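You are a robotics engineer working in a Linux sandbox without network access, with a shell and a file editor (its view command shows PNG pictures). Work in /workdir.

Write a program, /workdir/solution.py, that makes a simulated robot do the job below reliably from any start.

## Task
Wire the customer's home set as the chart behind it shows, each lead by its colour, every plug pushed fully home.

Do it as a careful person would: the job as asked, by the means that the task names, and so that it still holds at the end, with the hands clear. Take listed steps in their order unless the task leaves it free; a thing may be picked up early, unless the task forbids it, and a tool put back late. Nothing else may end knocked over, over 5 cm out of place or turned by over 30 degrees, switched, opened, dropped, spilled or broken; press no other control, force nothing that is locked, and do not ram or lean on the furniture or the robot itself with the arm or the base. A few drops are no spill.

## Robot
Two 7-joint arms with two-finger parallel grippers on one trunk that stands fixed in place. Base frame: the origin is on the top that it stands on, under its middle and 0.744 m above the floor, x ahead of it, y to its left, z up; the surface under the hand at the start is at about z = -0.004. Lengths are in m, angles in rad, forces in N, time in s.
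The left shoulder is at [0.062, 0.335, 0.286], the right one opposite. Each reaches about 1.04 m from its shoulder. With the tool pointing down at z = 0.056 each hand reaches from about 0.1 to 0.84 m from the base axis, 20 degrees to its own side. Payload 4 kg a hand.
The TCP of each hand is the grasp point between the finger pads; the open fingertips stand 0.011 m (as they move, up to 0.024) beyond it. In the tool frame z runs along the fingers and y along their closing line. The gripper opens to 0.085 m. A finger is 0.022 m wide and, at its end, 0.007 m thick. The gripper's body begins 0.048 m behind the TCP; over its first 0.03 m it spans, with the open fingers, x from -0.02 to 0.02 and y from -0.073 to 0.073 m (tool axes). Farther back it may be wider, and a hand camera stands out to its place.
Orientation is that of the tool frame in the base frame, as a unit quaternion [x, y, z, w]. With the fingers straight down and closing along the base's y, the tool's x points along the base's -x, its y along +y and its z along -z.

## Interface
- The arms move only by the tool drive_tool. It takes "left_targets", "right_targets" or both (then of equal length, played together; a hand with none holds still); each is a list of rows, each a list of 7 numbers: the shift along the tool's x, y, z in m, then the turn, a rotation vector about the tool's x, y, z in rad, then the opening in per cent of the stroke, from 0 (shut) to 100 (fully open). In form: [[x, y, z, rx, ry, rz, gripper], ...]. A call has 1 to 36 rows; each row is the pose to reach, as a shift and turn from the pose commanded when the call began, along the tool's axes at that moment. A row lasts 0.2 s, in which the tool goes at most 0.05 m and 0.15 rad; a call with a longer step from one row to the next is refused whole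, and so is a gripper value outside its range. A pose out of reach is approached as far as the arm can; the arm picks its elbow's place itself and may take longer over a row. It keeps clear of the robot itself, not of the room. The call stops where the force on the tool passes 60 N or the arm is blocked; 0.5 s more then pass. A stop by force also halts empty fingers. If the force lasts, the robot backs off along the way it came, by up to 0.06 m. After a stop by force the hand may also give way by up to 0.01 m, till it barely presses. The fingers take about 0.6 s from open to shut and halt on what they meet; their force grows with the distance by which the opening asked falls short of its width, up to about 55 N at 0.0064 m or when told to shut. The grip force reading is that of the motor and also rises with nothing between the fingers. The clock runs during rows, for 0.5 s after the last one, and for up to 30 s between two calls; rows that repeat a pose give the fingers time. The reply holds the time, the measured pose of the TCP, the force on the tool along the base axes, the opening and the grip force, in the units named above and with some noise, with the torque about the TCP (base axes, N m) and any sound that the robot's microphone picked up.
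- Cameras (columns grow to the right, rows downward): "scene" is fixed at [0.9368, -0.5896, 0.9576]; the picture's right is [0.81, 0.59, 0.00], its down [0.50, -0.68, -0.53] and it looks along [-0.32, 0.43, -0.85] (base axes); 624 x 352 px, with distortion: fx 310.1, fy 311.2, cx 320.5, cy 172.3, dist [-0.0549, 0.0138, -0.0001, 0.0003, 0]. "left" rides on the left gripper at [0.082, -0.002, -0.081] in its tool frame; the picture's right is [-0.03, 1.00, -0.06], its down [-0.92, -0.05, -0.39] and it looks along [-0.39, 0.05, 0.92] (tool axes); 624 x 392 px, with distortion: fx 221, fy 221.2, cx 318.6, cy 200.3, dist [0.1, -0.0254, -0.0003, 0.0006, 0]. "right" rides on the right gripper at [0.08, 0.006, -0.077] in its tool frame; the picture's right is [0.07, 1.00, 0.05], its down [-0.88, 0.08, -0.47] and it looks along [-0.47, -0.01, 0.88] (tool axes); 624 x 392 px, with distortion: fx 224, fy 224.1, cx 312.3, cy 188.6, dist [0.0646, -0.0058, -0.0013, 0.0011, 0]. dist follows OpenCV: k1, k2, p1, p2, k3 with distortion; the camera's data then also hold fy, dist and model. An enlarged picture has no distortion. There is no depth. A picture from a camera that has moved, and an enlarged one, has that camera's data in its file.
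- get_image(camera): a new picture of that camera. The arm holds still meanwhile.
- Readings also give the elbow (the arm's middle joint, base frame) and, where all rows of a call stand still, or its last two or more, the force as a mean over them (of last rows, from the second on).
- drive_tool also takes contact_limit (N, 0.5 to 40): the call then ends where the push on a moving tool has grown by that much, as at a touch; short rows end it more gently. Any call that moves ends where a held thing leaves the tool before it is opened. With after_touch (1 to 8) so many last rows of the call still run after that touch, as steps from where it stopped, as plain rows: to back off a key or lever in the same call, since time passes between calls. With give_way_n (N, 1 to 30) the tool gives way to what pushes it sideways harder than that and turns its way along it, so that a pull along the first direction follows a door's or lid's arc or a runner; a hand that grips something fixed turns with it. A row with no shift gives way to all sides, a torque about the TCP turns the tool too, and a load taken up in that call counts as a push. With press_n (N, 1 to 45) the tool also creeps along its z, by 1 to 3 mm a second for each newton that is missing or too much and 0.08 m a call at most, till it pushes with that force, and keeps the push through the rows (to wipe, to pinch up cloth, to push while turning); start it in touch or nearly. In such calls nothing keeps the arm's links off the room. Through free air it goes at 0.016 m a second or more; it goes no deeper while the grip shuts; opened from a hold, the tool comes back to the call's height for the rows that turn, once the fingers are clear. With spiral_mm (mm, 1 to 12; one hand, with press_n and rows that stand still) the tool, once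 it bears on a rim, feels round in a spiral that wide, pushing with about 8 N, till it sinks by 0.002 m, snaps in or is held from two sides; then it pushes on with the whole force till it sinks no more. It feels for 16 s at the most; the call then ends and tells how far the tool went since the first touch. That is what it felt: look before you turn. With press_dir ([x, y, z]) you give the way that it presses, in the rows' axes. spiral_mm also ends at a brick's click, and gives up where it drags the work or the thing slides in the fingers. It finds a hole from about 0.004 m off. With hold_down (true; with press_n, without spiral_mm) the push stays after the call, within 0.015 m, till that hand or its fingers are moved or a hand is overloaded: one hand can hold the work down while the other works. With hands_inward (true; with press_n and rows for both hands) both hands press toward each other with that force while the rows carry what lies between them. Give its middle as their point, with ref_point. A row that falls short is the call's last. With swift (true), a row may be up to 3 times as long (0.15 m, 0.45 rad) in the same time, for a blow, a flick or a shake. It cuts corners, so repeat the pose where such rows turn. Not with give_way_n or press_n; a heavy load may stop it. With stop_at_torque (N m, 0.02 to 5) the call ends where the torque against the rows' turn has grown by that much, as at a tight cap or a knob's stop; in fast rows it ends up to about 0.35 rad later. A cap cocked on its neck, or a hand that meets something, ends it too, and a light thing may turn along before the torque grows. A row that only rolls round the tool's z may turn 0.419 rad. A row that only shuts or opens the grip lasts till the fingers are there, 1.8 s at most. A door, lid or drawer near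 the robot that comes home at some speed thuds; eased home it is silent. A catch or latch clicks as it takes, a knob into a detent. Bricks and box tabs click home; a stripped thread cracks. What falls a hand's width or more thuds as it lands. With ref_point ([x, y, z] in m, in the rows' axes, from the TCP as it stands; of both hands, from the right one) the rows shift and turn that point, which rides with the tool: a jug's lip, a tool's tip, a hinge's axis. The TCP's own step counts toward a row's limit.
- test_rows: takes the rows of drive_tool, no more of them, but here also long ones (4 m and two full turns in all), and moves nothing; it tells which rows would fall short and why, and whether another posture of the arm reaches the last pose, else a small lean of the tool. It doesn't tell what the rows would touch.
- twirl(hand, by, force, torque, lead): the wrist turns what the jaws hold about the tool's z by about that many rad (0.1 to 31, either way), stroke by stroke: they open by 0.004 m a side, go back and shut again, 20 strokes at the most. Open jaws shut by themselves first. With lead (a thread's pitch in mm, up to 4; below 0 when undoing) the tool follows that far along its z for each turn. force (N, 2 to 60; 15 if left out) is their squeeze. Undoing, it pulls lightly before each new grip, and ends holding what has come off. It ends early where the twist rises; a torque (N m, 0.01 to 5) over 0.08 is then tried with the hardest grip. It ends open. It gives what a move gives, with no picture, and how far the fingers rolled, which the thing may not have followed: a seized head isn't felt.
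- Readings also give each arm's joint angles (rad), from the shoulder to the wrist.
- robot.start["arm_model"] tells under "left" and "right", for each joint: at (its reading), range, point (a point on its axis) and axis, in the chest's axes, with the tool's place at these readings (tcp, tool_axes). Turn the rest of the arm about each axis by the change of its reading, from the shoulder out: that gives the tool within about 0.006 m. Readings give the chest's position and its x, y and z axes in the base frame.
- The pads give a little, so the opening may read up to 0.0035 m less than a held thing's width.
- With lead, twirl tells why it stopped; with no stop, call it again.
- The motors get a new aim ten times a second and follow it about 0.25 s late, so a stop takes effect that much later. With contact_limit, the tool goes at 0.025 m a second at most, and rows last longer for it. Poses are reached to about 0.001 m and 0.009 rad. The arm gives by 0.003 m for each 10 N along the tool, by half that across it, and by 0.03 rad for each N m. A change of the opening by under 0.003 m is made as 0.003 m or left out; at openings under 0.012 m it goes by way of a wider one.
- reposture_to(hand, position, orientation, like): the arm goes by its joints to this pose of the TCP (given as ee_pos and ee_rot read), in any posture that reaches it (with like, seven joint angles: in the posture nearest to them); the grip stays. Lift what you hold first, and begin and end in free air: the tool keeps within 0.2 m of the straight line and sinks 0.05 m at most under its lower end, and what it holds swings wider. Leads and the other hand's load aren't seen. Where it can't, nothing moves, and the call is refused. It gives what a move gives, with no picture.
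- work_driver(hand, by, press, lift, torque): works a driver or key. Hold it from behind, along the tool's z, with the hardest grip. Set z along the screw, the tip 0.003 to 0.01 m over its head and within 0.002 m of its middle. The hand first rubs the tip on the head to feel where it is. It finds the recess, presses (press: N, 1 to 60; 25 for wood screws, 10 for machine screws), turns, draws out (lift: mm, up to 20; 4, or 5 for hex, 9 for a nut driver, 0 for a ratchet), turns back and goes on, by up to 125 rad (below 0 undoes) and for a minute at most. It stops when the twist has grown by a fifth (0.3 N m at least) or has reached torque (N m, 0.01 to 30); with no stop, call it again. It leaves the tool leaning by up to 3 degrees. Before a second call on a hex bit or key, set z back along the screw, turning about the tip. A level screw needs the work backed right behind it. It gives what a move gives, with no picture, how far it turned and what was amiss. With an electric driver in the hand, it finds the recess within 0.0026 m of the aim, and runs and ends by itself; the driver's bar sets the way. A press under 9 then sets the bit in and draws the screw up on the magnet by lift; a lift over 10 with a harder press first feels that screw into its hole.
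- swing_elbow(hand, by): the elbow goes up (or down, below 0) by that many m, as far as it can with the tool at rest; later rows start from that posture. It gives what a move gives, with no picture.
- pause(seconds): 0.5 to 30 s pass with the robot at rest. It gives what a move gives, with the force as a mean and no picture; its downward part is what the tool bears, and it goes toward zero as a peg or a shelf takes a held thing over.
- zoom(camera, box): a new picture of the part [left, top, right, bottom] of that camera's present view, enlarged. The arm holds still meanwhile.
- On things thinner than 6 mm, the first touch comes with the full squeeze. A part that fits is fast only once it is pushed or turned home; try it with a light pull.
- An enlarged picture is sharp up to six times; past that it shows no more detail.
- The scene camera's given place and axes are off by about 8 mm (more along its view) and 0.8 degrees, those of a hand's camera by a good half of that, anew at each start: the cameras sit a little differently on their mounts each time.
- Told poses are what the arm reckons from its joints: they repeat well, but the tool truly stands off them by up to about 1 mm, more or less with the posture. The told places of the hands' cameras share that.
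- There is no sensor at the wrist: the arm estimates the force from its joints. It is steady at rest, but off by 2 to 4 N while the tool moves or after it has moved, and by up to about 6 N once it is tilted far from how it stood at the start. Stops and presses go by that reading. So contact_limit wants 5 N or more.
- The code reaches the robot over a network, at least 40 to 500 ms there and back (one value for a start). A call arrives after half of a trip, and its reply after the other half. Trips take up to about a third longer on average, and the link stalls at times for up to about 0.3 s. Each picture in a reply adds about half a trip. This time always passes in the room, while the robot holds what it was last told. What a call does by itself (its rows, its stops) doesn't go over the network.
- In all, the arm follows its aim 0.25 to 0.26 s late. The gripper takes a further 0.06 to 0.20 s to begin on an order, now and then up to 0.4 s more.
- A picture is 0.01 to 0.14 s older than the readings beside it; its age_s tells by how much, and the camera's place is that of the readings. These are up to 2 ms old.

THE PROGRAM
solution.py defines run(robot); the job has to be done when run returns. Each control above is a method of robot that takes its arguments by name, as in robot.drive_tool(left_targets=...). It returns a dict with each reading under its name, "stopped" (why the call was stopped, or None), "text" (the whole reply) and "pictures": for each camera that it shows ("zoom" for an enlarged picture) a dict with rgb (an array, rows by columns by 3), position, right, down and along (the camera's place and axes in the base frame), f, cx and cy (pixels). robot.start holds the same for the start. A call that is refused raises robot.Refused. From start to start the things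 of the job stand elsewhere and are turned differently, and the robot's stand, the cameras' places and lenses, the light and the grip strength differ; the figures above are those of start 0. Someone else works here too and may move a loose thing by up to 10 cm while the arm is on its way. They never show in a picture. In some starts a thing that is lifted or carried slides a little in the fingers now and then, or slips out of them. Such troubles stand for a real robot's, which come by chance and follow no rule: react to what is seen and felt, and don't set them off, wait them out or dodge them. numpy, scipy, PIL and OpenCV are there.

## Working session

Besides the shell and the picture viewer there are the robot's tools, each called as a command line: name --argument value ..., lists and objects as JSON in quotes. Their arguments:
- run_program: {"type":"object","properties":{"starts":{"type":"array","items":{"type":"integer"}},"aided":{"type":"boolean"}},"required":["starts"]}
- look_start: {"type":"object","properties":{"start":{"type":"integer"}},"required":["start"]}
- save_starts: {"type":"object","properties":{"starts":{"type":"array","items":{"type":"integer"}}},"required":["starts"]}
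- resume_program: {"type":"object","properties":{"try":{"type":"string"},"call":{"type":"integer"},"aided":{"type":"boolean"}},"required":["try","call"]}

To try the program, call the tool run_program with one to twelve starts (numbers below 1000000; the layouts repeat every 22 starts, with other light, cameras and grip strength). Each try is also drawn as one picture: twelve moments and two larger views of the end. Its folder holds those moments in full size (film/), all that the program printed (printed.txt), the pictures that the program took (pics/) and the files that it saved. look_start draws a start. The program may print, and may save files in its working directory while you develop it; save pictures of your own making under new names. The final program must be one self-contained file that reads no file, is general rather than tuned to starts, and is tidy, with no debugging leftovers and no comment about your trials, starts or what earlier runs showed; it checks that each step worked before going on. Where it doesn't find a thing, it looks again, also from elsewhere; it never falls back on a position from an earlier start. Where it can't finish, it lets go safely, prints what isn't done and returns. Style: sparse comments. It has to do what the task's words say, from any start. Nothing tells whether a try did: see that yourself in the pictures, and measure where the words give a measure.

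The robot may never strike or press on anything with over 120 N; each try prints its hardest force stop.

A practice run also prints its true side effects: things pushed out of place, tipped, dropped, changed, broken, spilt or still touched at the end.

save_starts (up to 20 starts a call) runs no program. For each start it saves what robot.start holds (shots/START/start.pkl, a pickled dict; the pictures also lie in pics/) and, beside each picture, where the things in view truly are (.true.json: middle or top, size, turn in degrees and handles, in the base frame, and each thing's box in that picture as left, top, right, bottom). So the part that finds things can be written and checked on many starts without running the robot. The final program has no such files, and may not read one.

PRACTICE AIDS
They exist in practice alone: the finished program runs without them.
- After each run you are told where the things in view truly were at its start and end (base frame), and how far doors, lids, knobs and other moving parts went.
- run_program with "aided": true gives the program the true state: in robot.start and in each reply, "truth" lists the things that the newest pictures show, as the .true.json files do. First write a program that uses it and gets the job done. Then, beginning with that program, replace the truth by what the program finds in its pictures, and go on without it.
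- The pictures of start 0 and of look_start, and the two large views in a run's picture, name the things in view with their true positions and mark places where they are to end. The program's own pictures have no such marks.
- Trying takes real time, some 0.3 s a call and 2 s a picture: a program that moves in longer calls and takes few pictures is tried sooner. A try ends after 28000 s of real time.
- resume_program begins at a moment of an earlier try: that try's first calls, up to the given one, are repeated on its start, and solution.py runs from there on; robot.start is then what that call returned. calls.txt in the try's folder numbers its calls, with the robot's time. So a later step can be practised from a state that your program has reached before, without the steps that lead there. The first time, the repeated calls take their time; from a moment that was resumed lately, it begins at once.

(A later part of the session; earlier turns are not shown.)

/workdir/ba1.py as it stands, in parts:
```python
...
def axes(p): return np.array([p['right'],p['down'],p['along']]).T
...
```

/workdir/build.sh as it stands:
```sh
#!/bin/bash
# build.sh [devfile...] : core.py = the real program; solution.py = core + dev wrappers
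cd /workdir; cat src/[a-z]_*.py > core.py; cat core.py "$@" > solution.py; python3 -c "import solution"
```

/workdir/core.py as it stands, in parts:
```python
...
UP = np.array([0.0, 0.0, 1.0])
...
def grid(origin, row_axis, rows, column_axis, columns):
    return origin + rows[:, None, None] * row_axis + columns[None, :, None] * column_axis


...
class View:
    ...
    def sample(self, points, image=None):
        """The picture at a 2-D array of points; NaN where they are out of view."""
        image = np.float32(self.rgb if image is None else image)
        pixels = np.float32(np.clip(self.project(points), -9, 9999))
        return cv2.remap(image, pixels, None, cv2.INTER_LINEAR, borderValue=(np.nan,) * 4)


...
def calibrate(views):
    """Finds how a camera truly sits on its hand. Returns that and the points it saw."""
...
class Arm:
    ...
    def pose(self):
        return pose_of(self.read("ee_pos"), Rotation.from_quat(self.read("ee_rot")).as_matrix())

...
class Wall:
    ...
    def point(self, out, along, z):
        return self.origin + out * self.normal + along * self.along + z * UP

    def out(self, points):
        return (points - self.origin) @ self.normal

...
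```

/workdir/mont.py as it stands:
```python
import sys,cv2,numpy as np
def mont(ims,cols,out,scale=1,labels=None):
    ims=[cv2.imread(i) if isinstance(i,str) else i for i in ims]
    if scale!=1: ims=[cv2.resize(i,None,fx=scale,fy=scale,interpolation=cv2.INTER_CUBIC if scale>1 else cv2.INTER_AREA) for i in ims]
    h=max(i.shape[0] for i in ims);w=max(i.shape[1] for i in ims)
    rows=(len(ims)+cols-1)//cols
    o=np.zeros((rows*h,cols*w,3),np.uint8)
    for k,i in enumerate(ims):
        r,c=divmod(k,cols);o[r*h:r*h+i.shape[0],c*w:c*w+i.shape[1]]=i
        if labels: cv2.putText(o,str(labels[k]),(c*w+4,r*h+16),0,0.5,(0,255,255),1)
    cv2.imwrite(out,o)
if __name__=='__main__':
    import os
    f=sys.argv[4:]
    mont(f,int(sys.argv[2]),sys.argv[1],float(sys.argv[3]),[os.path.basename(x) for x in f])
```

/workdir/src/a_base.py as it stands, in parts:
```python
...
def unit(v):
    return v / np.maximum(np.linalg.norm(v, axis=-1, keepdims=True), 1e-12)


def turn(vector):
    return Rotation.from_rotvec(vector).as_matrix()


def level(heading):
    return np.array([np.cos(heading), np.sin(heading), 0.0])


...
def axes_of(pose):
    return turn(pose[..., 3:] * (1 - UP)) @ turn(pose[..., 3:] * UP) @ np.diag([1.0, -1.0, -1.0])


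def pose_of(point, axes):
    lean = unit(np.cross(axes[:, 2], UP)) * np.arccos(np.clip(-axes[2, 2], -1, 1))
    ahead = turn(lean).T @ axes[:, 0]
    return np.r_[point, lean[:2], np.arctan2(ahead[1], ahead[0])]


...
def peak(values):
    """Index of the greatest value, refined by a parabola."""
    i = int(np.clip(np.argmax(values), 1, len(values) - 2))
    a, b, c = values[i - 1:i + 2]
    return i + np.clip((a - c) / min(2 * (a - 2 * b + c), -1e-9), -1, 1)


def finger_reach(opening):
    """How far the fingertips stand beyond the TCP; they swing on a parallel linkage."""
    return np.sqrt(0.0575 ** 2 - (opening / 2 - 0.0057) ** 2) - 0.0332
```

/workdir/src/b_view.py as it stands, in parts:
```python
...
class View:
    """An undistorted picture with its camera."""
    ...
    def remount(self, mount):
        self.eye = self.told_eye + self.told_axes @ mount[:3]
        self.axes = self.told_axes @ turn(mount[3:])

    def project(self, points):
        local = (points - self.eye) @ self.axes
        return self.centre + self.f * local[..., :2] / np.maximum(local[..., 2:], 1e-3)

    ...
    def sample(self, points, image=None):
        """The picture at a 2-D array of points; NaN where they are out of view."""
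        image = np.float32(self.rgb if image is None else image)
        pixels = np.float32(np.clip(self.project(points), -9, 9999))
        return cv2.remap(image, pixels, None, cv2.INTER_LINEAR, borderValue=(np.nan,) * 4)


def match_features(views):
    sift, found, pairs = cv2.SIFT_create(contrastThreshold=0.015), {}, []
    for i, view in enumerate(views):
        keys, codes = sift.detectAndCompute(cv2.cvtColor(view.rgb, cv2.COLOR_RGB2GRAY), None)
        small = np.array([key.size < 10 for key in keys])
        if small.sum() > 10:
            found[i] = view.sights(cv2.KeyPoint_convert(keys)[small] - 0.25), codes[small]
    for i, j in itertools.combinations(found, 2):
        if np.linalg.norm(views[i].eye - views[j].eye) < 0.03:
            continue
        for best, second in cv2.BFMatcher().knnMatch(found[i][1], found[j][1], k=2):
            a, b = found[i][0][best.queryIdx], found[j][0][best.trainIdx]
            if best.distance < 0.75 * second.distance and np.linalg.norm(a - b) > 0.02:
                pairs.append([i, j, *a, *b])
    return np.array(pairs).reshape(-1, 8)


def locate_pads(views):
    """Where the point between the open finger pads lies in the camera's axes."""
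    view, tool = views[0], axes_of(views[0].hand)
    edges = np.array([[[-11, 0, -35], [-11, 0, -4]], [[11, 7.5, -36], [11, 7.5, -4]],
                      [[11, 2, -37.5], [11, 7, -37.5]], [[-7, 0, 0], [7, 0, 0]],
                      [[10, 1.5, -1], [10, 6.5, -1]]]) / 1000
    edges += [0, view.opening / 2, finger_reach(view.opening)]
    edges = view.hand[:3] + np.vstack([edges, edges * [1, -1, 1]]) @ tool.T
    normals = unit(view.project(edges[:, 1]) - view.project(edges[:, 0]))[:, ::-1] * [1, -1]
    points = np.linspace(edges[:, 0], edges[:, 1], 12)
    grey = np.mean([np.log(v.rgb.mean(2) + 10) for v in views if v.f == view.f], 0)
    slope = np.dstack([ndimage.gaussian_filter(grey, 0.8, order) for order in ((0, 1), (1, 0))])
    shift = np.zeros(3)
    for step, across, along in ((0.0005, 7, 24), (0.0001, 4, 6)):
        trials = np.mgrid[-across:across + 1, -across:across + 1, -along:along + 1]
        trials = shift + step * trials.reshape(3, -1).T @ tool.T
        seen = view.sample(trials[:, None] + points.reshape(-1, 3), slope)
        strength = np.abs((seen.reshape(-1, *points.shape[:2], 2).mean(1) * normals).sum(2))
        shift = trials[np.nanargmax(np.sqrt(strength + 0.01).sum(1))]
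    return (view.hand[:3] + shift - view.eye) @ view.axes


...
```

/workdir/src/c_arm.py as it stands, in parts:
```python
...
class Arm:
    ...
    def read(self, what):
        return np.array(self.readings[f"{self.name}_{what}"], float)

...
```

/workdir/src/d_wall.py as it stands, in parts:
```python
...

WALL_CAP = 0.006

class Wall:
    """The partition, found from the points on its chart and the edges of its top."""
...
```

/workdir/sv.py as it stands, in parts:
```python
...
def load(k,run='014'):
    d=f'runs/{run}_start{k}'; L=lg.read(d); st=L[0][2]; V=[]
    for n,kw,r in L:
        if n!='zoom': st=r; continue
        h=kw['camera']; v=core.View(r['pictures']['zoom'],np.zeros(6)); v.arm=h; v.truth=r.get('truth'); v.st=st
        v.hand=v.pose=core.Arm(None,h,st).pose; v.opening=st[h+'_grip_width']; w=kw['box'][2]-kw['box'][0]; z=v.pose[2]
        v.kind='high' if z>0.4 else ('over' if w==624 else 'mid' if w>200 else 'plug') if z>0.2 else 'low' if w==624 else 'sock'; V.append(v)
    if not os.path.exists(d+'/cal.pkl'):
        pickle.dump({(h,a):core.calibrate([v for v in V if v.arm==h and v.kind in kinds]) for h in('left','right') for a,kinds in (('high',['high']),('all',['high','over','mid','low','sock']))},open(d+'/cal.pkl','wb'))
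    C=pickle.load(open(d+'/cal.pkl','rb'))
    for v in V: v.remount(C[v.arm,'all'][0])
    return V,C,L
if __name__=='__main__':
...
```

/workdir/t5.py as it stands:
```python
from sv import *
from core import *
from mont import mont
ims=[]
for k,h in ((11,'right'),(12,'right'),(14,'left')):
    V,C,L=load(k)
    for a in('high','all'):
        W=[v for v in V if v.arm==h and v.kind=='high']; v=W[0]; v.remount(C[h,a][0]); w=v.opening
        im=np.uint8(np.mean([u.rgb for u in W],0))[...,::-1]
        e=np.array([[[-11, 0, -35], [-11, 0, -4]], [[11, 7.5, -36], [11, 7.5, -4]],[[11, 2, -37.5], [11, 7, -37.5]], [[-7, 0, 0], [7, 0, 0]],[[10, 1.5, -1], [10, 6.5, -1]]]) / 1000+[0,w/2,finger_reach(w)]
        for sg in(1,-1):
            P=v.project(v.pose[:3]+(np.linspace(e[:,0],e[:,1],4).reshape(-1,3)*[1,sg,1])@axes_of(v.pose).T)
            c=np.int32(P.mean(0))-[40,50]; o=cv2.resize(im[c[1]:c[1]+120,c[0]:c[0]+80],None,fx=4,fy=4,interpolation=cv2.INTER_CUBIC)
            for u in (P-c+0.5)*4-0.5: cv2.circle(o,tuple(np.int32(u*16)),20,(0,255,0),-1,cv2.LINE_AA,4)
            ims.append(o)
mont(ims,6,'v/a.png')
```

View /workdir/v/a.png

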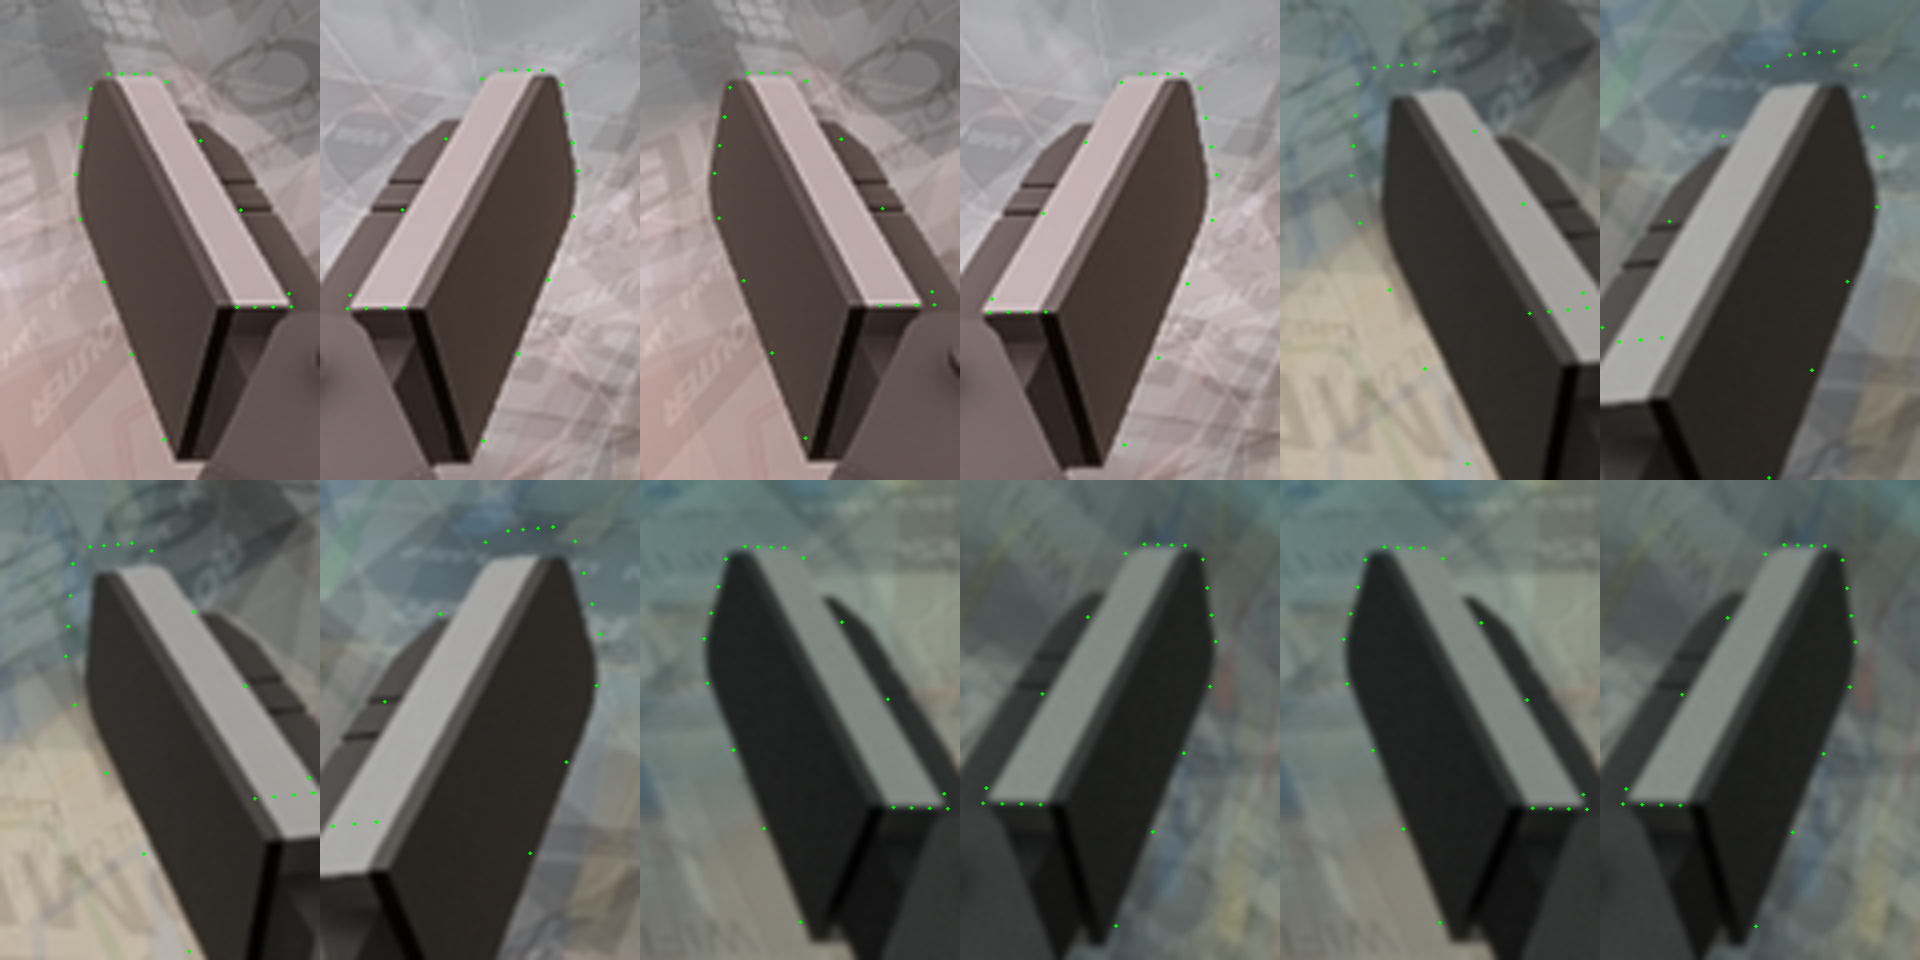

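```bash
cd /workdir && python3 - <<'E'
p='src/b_view.py'; s=open(p).read()
a=s.index("    edges = np.array([[[-11"); b=s.index("    points = np.linspace(edges")
s=s[:a]+'''    # In mm from the tip of a pad's inner face; the first three run round its light flank.
    edges = np.array([[[11, 7, -4], [11, 7, -36]], [[11, 6.5, -37.5], [11, 2, -37.5]],
                      [[11, 1.2, -36], [11, 1.2, -4]], [[-11, 0, -25], [-11, 0, -4]],
                      [[-7, 0, 0], [7, 0, 0]], [[10, 1.5, -1], [10, 6.5, -1]]]) / 1000
    edges += [0, view.opening / 2, finger_reach(view.opening)]
    edges = view.hand[:3] + np.vstack([edges, edges[:, ::-1] * [1, -1, 1]]) @ tool.T
    normals = unit(view.project(edges[:, 1]) - view.project(edges[:, 0]))[:, ::-1] * [-1, 1]
'''+s[b:]
s=s.replace('''        strength = np.abs((seen.reshape(-1, *points.shape[:2], 2).mean(1) * normals).sum(2))
        shift = trials[np.nanargmax(np.sqrt(strength + 0.01).sum(1))]''','''        rise = (np.nan_to_num(seen).reshape(-1, *points.shape[:2], 2).mean(1) * normals).sum(2)
        strength = np.where(np.arange(12) % 6 < 3, np.maximum(rise, 0), np.abs(rise))
        shift = trials[np.argmax(np.sqrt(strength + 0.01).sum(1))]''')
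open(p,'w').write(s)
s=open('t5.py').read()
s=s.replace("for k,h in ((11,'right'),(12,'right'),(14,'left')):","for k,h in itertools.product(range(11,22),('left','right')):").replace("('high','all')","('high',)").replace('7.5','7').replace('fx=4,fy=4','fx=2,fy=2').replace('*4-0.5','*2-0.5').replace('mont(ims,6','mont(ims,12').replace(',20,(0',',12,(0')
open('t5.py','w').write(s)
s=open('sv.py').read()
s=s.replace("(('high',['high']),('all',['high','over','mid','low','sock']))","(('high',['high']),)").replace("C[v.arm,'all']","C[v.arm,'high']")
s=s[:s.index("    return V,C,L")]+'''    X=np.vstack([C[h,'high'][1] for h in('left','right')])
    if not os.path.exists(d+'/wall.pkl'): pickle.dump(core.Wall(X,[v for v in V if v.kind=='high']),open(d+'/wall.pkl','wb'))
    C['wall']=pickle.load(open(d+'/wall.pkl','rb')); C['cloud']=X
    C['table']=np.mean([o['centre'][2]-o['size'][1]/2 for o in L[0][2]['truth'] if 'plug' in o['name'] and o['tilt']>88])
    return V,C,L
'''
open('sv.py','w').write(s)
E
sed -i 's/WALL_CAP = 0.006/WALL_CAP = 0.005/' src/d_wall.py; ./build.sh; rm runs/014*/cal.pkl; time python3 t5.py
```

```text
real	1m2.449s
user	1m9.007s
sys	0m1.680s
```

View /workdir/v/a.png

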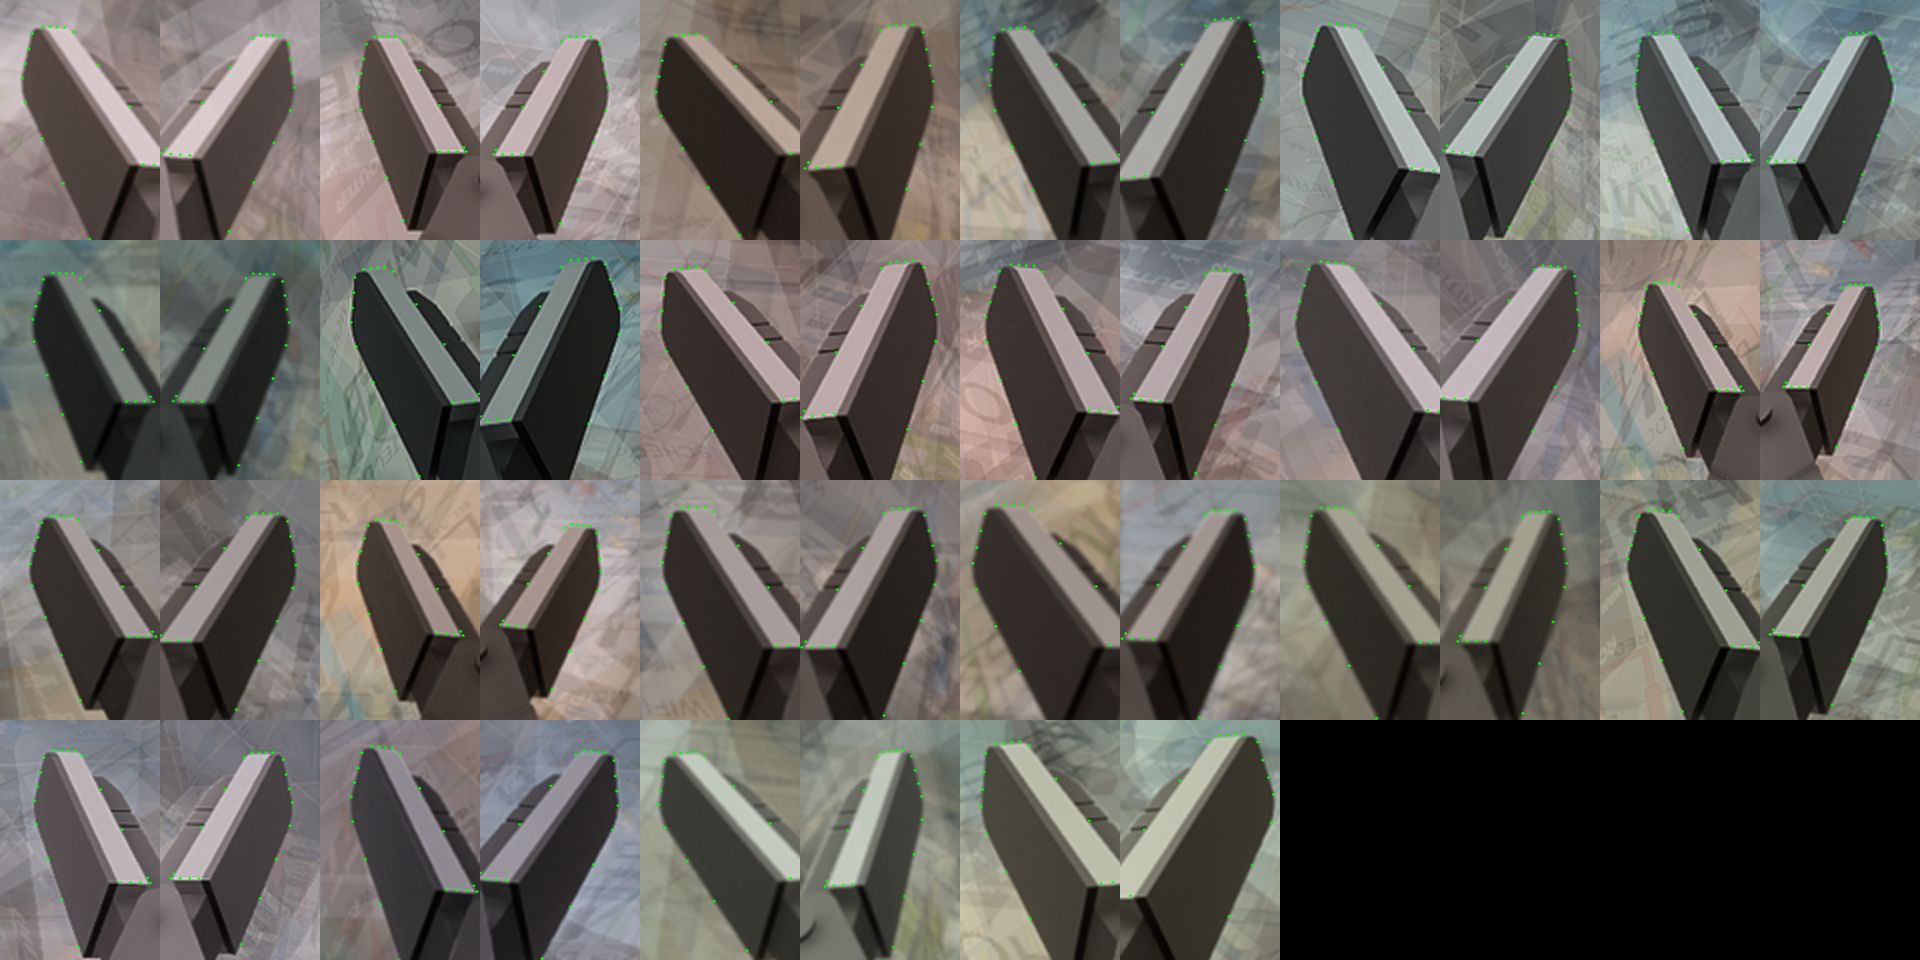

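```bash
cd /workdir
cat > t6.py <<'E'
from sv import *
from core import *
from mont import mont
ims=[]
for k in (11,14,21):
    V,C,L=load(k); w=C['wall']; W=sorted([v for v in V if v.kind=='sock'],key=lambda v:v.pose[:3]@w.along)
    for v in W:
        t=v.pose[:3]@w.along
        ims.append(np.uint8(np.nan_to_num(v.sample(grid(w.point(0.245,t,C['table']),UP,np.arange(0.075,-0.01,-0.0005),w.along,np.arange(-0.115,0.115,0.0005)))))[...,::-1])
mont(ims,4,'v/a.png')
E
python3 t6.py
```

```text
(no output)
```

View /workdir/v/a.png

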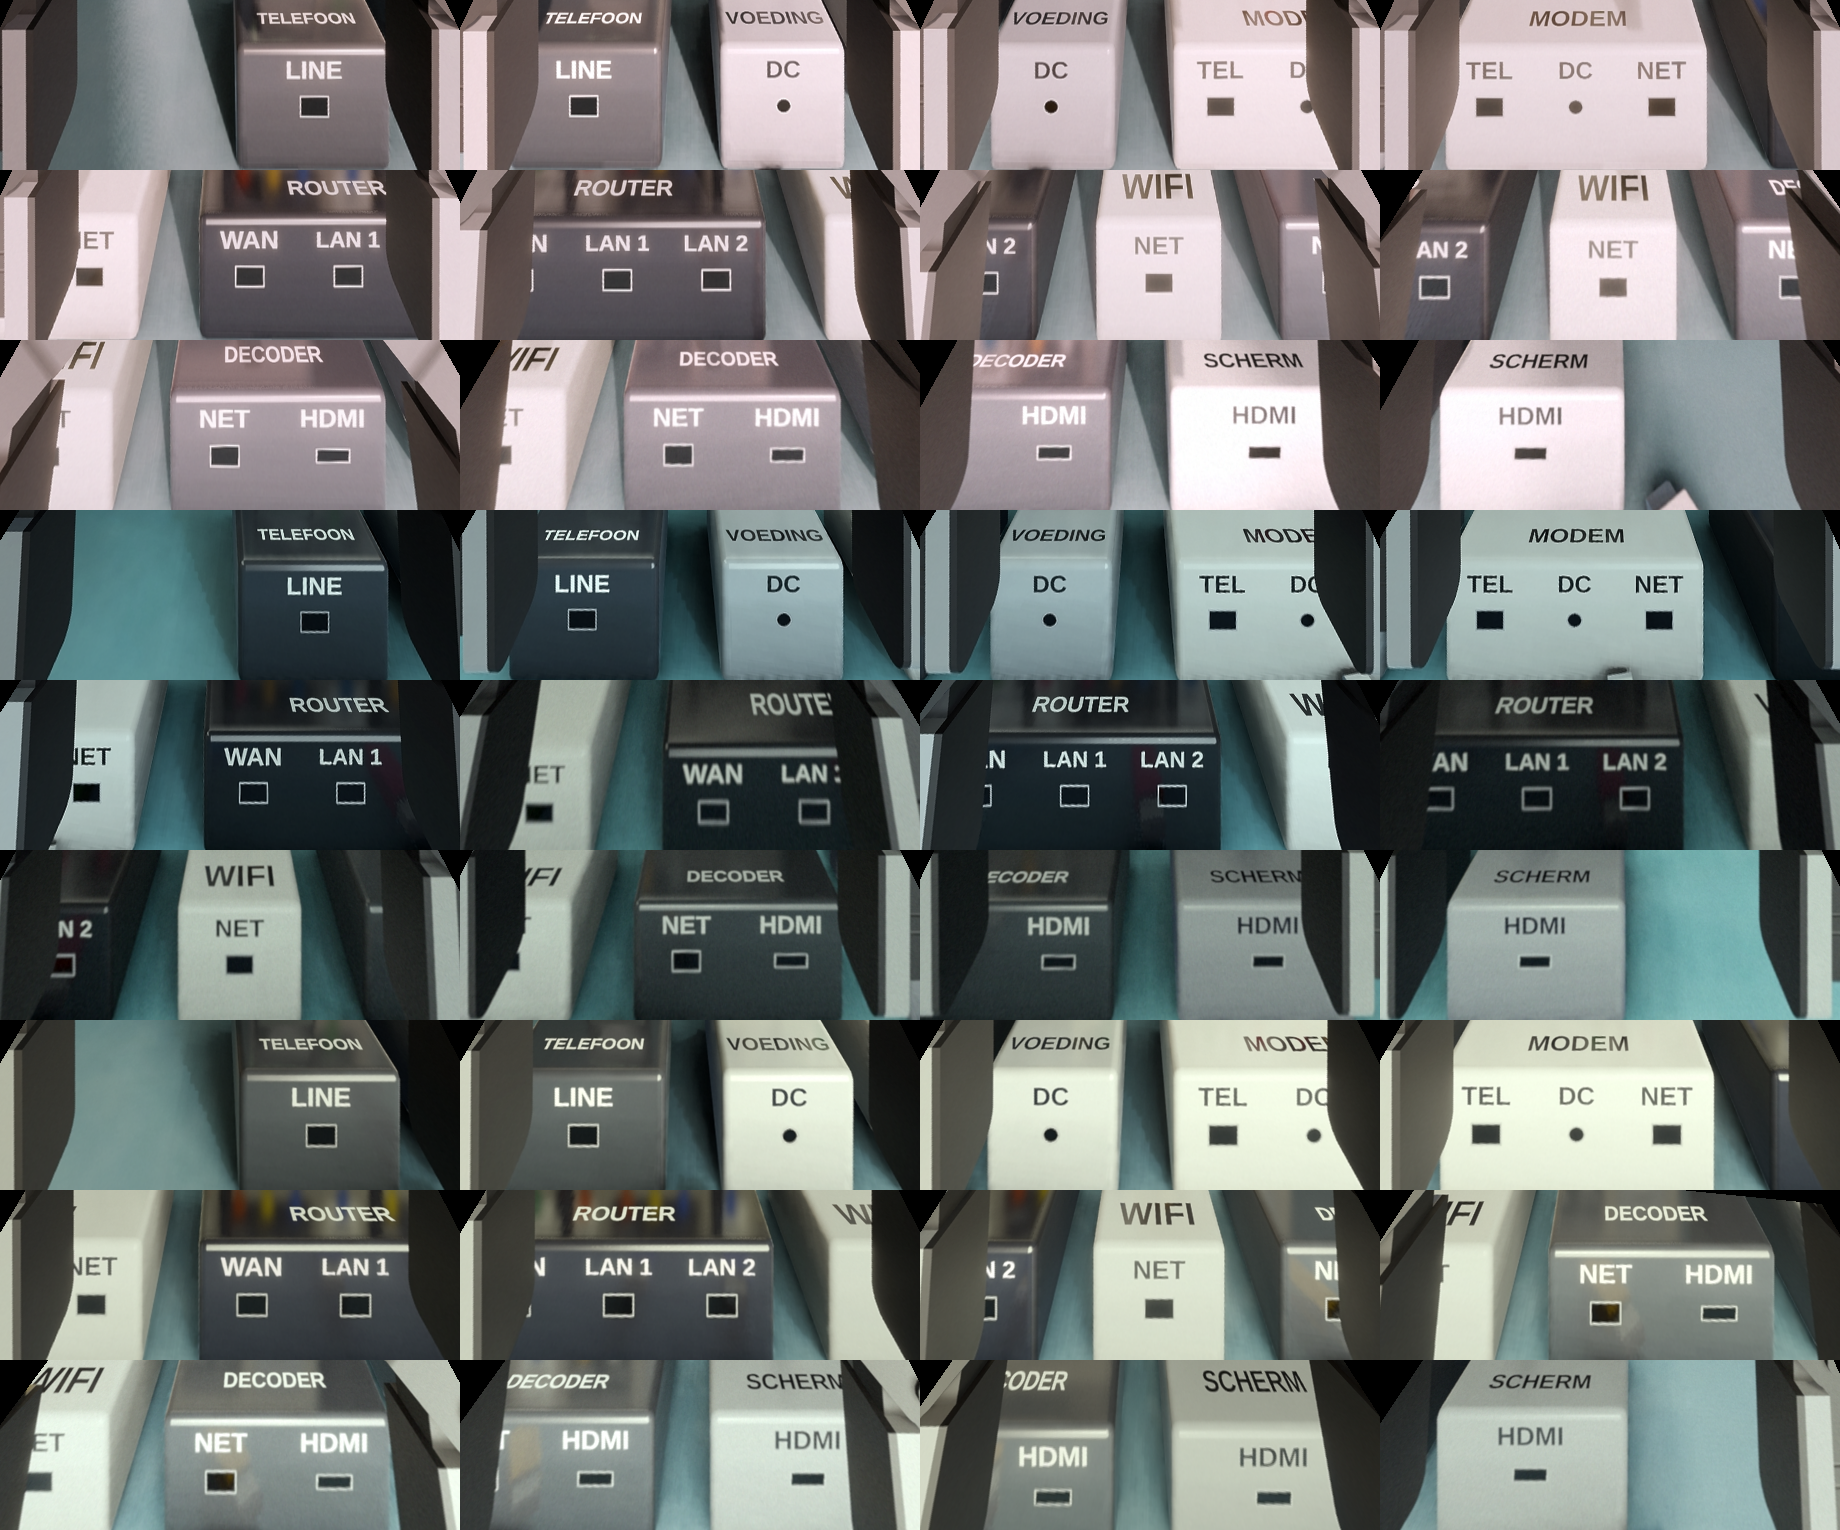

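```bash
cd /workdir && cat > src/e_socket.py <<'E'
# Sockets

SOCKET_HEIGHT, DEVICE_HEIGHT = 0.032, 0.062
SOCKET_SIZES = {"square": (0.013, 0.0093), "round": (0.0057, 0.0057), "flat": (0.015, 0.005)}


@dataclass(eq=False)
class Socket:
    shape: str
    centre: np.ndarray
    heading: float
    colour: str = ""
    filled: bool = False


def socket_blobs(view, middle, heading):
    """Dark blobs of a socket's shape on the upright plane through a point: (shape, place)."""
    pixel = 0.00025
    plane = grid(middle, UP, np.arange(-0.03, 0.03, pixel),
                 level(heading + np.pi / 2), np.arange(-0.1, 0.1, pixel))
    grey = np.nan_to_num(view.sample(plane, view.unhidden()).mean(2))
    hits = []
    for threshold in range(12, 240, 4):
        count, labels, stats, centres = cv2.connectedComponentsWithStats(np.uint8(grey < threshold))
        for i in np.flatnonzero((stats[:, 4] > 300) & (stats[:, 4] < 3000)):
            size = np.sqrt(12 * np.var(np.nonzero(labels == i), axis=1))[::-1]
            for shape, wanted in SOCKET_SIZES.items():
                if np.abs(size * pixel - wanted).max() < 0.0012 and stats[i, 4] > 0.95 * size.prod():
                    hits.append((shape, centres[i]))
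    blobs = []
    while hits:
        same = [np.linalg.norm(centre - hits[0][1]) < 12 for _, centre in hits]
        column, row = pixel * np.median([centre for _, centre in itertools.compress(hits, same)], 0)
        if sum(same) >= 2:
            blobs.append((hits[0][0], plane[0, 0] + row * UP + column * level(heading + np.pi / 2)))
        hits = list(itertools.compress(hits, np.logical_not(same)))
    return blobs


def face_heading(views, centre, heading):
    """The way a device's front faces: seen from above, all its level edges run along it."""
    trials, sharpness = heading + np.arange(-0.16, 0.161, 0.01), []
    for trial in trials:
        patch = grid(centre, UP, np.arange(-0.036, 0.03, 0.0003),
                     level(trial + np.pi / 2), np.arange(-0.022, 0.022, 0.0005))
        slopes = [np.diff(np.sqrt(view.sample(patch, view.unhidden())), axis=0) for view in views]
        sharpness.append((np.nansum(slopes, 2) ** 2).sum())
    return trials[0] + 0.01 * peak(sharpness)


def locate_sockets(sightings, wall, table):
    """Crosses the rays to the blobs; keeps what stands at a socket's height, in the row's order."""
    rays = []
    for view, shape, place in sightings:
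        ray = unit(place - view.eye)
        place = view.eye + ray * (table + SOCKET_HEIGHT - view.eye[2]) / ray[2]
        rays.append((view, shape, place, np.eye(3) - np.outer(ray, ray)))
    sockets = []
    while rays:
        same = [r[1] == rays[0][1] and np.linalg.norm(r[2] - rays[0][2]) < 0.008 for r in rays]
        views, shapes, _, across = zip(*itertools.compress(rays, same))
        rays = list(itertools.compress(rays, np.logical_not(same)))
        if np.linalg.eigvalsh(sum(across))[0] > 0.01:
            centre = np.linalg.solve(sum(across), sum(m @ v.eye for m, v in zip(across, views)))
            if abs(centre[2] - table - SOCKET_HEIGHT) < 0.008:
                sockets.append(Socket(shapes[0], centre, face_heading(views, centre, wall.heading)))
    return sorted(sockets, key=lambda socket: socket.centre @ wall.along)


E
python3 - <<'E'
p='/workdir/src/b_view.py'; s=open(p).read()
s=s.replace('''

def match_features''','''
    def hand_mask(self):
        """The pixels that the gripper's own fingers hide."""
        mask = np.zeros(self.rgb.shape[:2], np.uint8)
        for part in finger_parts(self.opening):
            corners = self.project(self.hand[:3] + part @ axes_of(self.hand).T)
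            cv2.fillConvexPoly(mask, cv2.convexHull(np.int32(np.round(corners))), 1)
        return cv2.dilate(mask, np.ones((3, 3)), iterations=1 + int(self.f / 400)) > 0

    def unhidden(self):
        if self.cut_out is None:
            self.cut_out = np.float32(np.where(self.hand_mask()[..., None], np.nan, self.rgb))
        return self.cut_out


def match_features''')
s=s.replace('''        self.axes = self.told_axes @ turn(mount[3:])
''','''        self.axes = self.told_axes @ turn(mount[3:])
        self.cut_out = None
''').replace("image = np.float32(self.rgb if image is None else image)","image = np.asarray(self.rgb if image is None else image, np.float32)")
open(p,'w').write(s)
p='/workdir/src/a_base.py'; s=open(p).read()
s+='''def finger_parts(opening):
    """The corners of each finger's pad, the pad's backing and the linkage, in the tool's axes."""
    sections = [(11, [(0, 0), (7, 0), (7, -37.5), (0, -37.5)]),
                (7.5, [(7, -6), (14, -12), (20, -42), (7, -42)]),
                (14, [(1, -40), (8, -37), (31, -44), (48, -75), (1, -75)]),
                (20, [(0, -43), (5, -38), (14, -40), (16, -50), (0, -50)])]
    parts = [np.array([(x, y, z) for x in (-half, half) for y, z in outline]) / 1000
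             + [0, opening / 2, finger_reach(opening)] for half, outline in sections]
    parts[3] = np.vstack([parts[3], [(x, y, -0.07) for x in (-0.02, 0.02) for y in (0.005, 0.03)]])
    return parts + [part * [1, -1, 1] for part in parts]


'''
open(p,'w').write(s)
E
./build.sh; cat > t6.py <<'E'
from sv import *
from core import *
from mont import mont
import time
np.set_printoptions(precision=1)
for k in range(11,22):
    V,C,L=load(k); w=C['wall']; W=[v for v in V if v.kind=='sock']; t0=time.time()
    S=[(v,*b) for v in W for b in socket_blobs(v,w.point(0.235,v.pose[:3]@w.along,C['table']+0.032),w.heading)]
    tt=np.sort([s[2]@w.along for s in S]); 
    R=[s for h in('right','left') for s in locate_sockets([s for s in S if s[0].arm==h],w,C['table'])]
    print(k,(np.diff(tt)>0.01).sum()+1,''.join(s.shape[0] for s in R),'len %.3f'%(tt[-1]-tt[0]),'z',np.array([s.centre[2]-C['table'] for s in R])*1000,'out',np.int32(np.array([w.out(s.centre) for s in R])*1000),'\n     yaw',np.degrees([s.heading-w.heading for s in R]),round(time.time()-t0))
    P=[]
    for v,sh,p in S: r=p-v.eye; P.append(v.eye+r*(C['table']+0.032-v.eye[2])/r[2])
    P=np.array(sorted(P,key=lambda p:p@w.along)); pickle.dump([g.mean(0) for g in np.split(P,np.flatnonzero(np.diff(P@w.along)>0.01)+1)],open(f'runs/014_start{k}/socks.pkl','wb'))
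L=pickle.load(open('runs/012_start1/log.pkl','rb')); l=L[-1]
v2=View(l,np.array([-1.79,4.04,4.2,-3.77,-9.29,-3.49])/1000,pose_of(l['ee'][0],l['ee'][1].as_matrix()),l['w']); ims=[]
for v in ([v for v in V if v.kind=='low'][0],W[-1],v2):
    im=v.rgb[...,::-1].copy(); cv2.drawContours(im,cv2.findContours(np.uint8(v.hand_mask()),cv2.RETR_LIST,cv2.CHAIN_APPROX_NONE)[0],-1,(0,255,0)); ims.append(im)
mont(ims,3,'v/a.png')
E
python3 t6.py
```

```text
11 18 srssff len 0.747 z [33.  34.2 33.4 32.6 33.3 32. ] out [255 256 255 254 256 256] 
     yaw [-0.   0.  -0.2 -0.   0.1 -0.1] 2
12 16 srrs len 0.650 z [32.9 33.7 32.9 33.3] out [258 258 258 258] 
     yaw [-0.1 -0.1 -0.1 -0.1] 2
13 16 rrss len 0.617 z [33.5 33.3 33.6 33.3] out [257 257 257 257] 
     yaw [-0.  0.  0.  0.] 2
14 19 srsrff len 0.749 z [32.4 32.5 32.3 32.4 31.8 31.4] out [256 257 256 256 257 256] 
     yaw [-0.1 -0.1 -0.1 -0.1  0.2  0.1] 2
15 19 srsssf len 0.751 z [34.3 33.7 33.8 33.3 34.2 34.5] out [257 257 257 257 258 258] 
     yaw [-0.2 -0.1 -0.2 -0.  -0.1  0.1] 2
16 13 rsff len 0.736 z [33.6 33.3 33.7 34.8] out [259 259 258 260] 
     yaw [ 0.  -0.  -0.1 -0. ] 2
17 18 rssff len 0.749 z [33.4 33.3 33.5 32.9 32.2] out [258 258 258 258 258] 
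     yaw [ 0.1 -0.1  0.1  0.2  0.2] 2
18 14 rf len 0.737 z [33.6 33. ] out [260 260] 
     yaw [ 0.  -0.2] 1
19 18 srsssff len 0.750 z [34.2 33.2 33.6 33.9 33.4 33.4 32.8] out [258 257 258 258 258 258 257] 
     yaw [-0.1 -0.1 -0.2 -0.  -0.1  0.   0. ] 2
20 18 srsssff len 0.749 z [31.9 32.3 32.2 32.1 31.6 33.1 32.5] out [256 257 257 257 256 258 257] 
     yaw [-0.1  0.1 -0.1  0.1  0.   0.2  0. ] 2
21 18 srsrss len 0.734 z [33.5 33.4 32.9 32.9 33.3 32.5] out [259 259 258 258 259 258] 
     yaw [-0.1 -0.1 -0.2 -0.1 -0.  -0.1] 2
```

View /workdir/v/a.png

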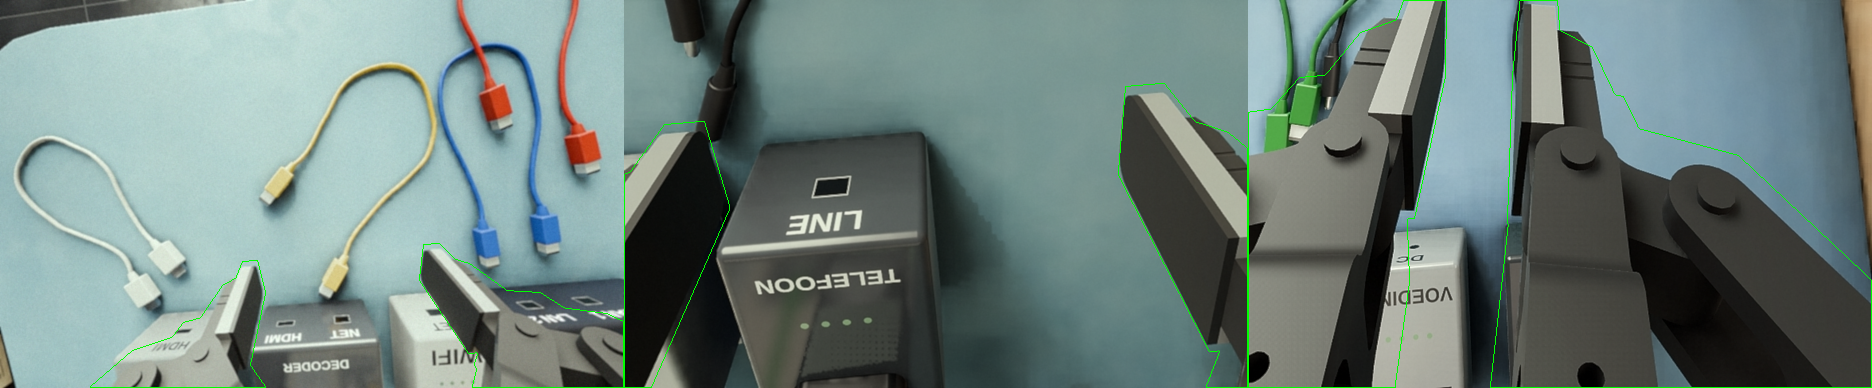

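```bash
cd /workdir
cat > t7.py <<'E'
from sv import *
from core import *
from mont import mont
V,C,L=load(20); w=C['wall']; T=C['table']
W=[v for v in V if v.kind=='sock']
S=[(v,*b) for v in W for b in socket_blobs(v,w.point(0.257,v.pose[:3]@w.along,T+0.032),w.heading)]
tt=np.sort([s[2]@w.along for s in S if abs(s[2][2]-T-0.033)<0.005]); tt=np.array([g.mean() for g in np.split(tt,np.flatnonzero(np.diff(tt)>0.01)+1)]); print(tt-tt[0]); t0=tt[0]
ims=[]
for h in('left','right'):
    H=[v for v in V if v.kind=='high' and v.arm==h]; O=[v for v in V if v.kind=='over' and v.arm==h]
    for v in (H[2],H[4],H[6]):
        c=np.int32(v.project(w.point(0.19,t0+(0.72 if h=='left' else 0.03),T+0.1)))-[78,60]; c=np.clip(c,0,[624-156,388-120])
        im=cv2.resize(v.rgb[c[1]:c[1]+120,c[0]:c[0]+156,::-1],None,fx=4,fy=4,interpolation=cv2.INTER_CUBIC); ims.append(im); v.c=c
pickle.dump(([v for v in V if hasattr(v,'c')],w,T,t0),open('v/t7.pkl','wb'))
mont(ims,3,'v/a.png')
E
python3 t7.py
```

```text
[0.     0.0941 0.1737 0.2138 0.254  0.3298 0.3761 0.4224 0.5042 0.5877 0.6374 0.7344]
```

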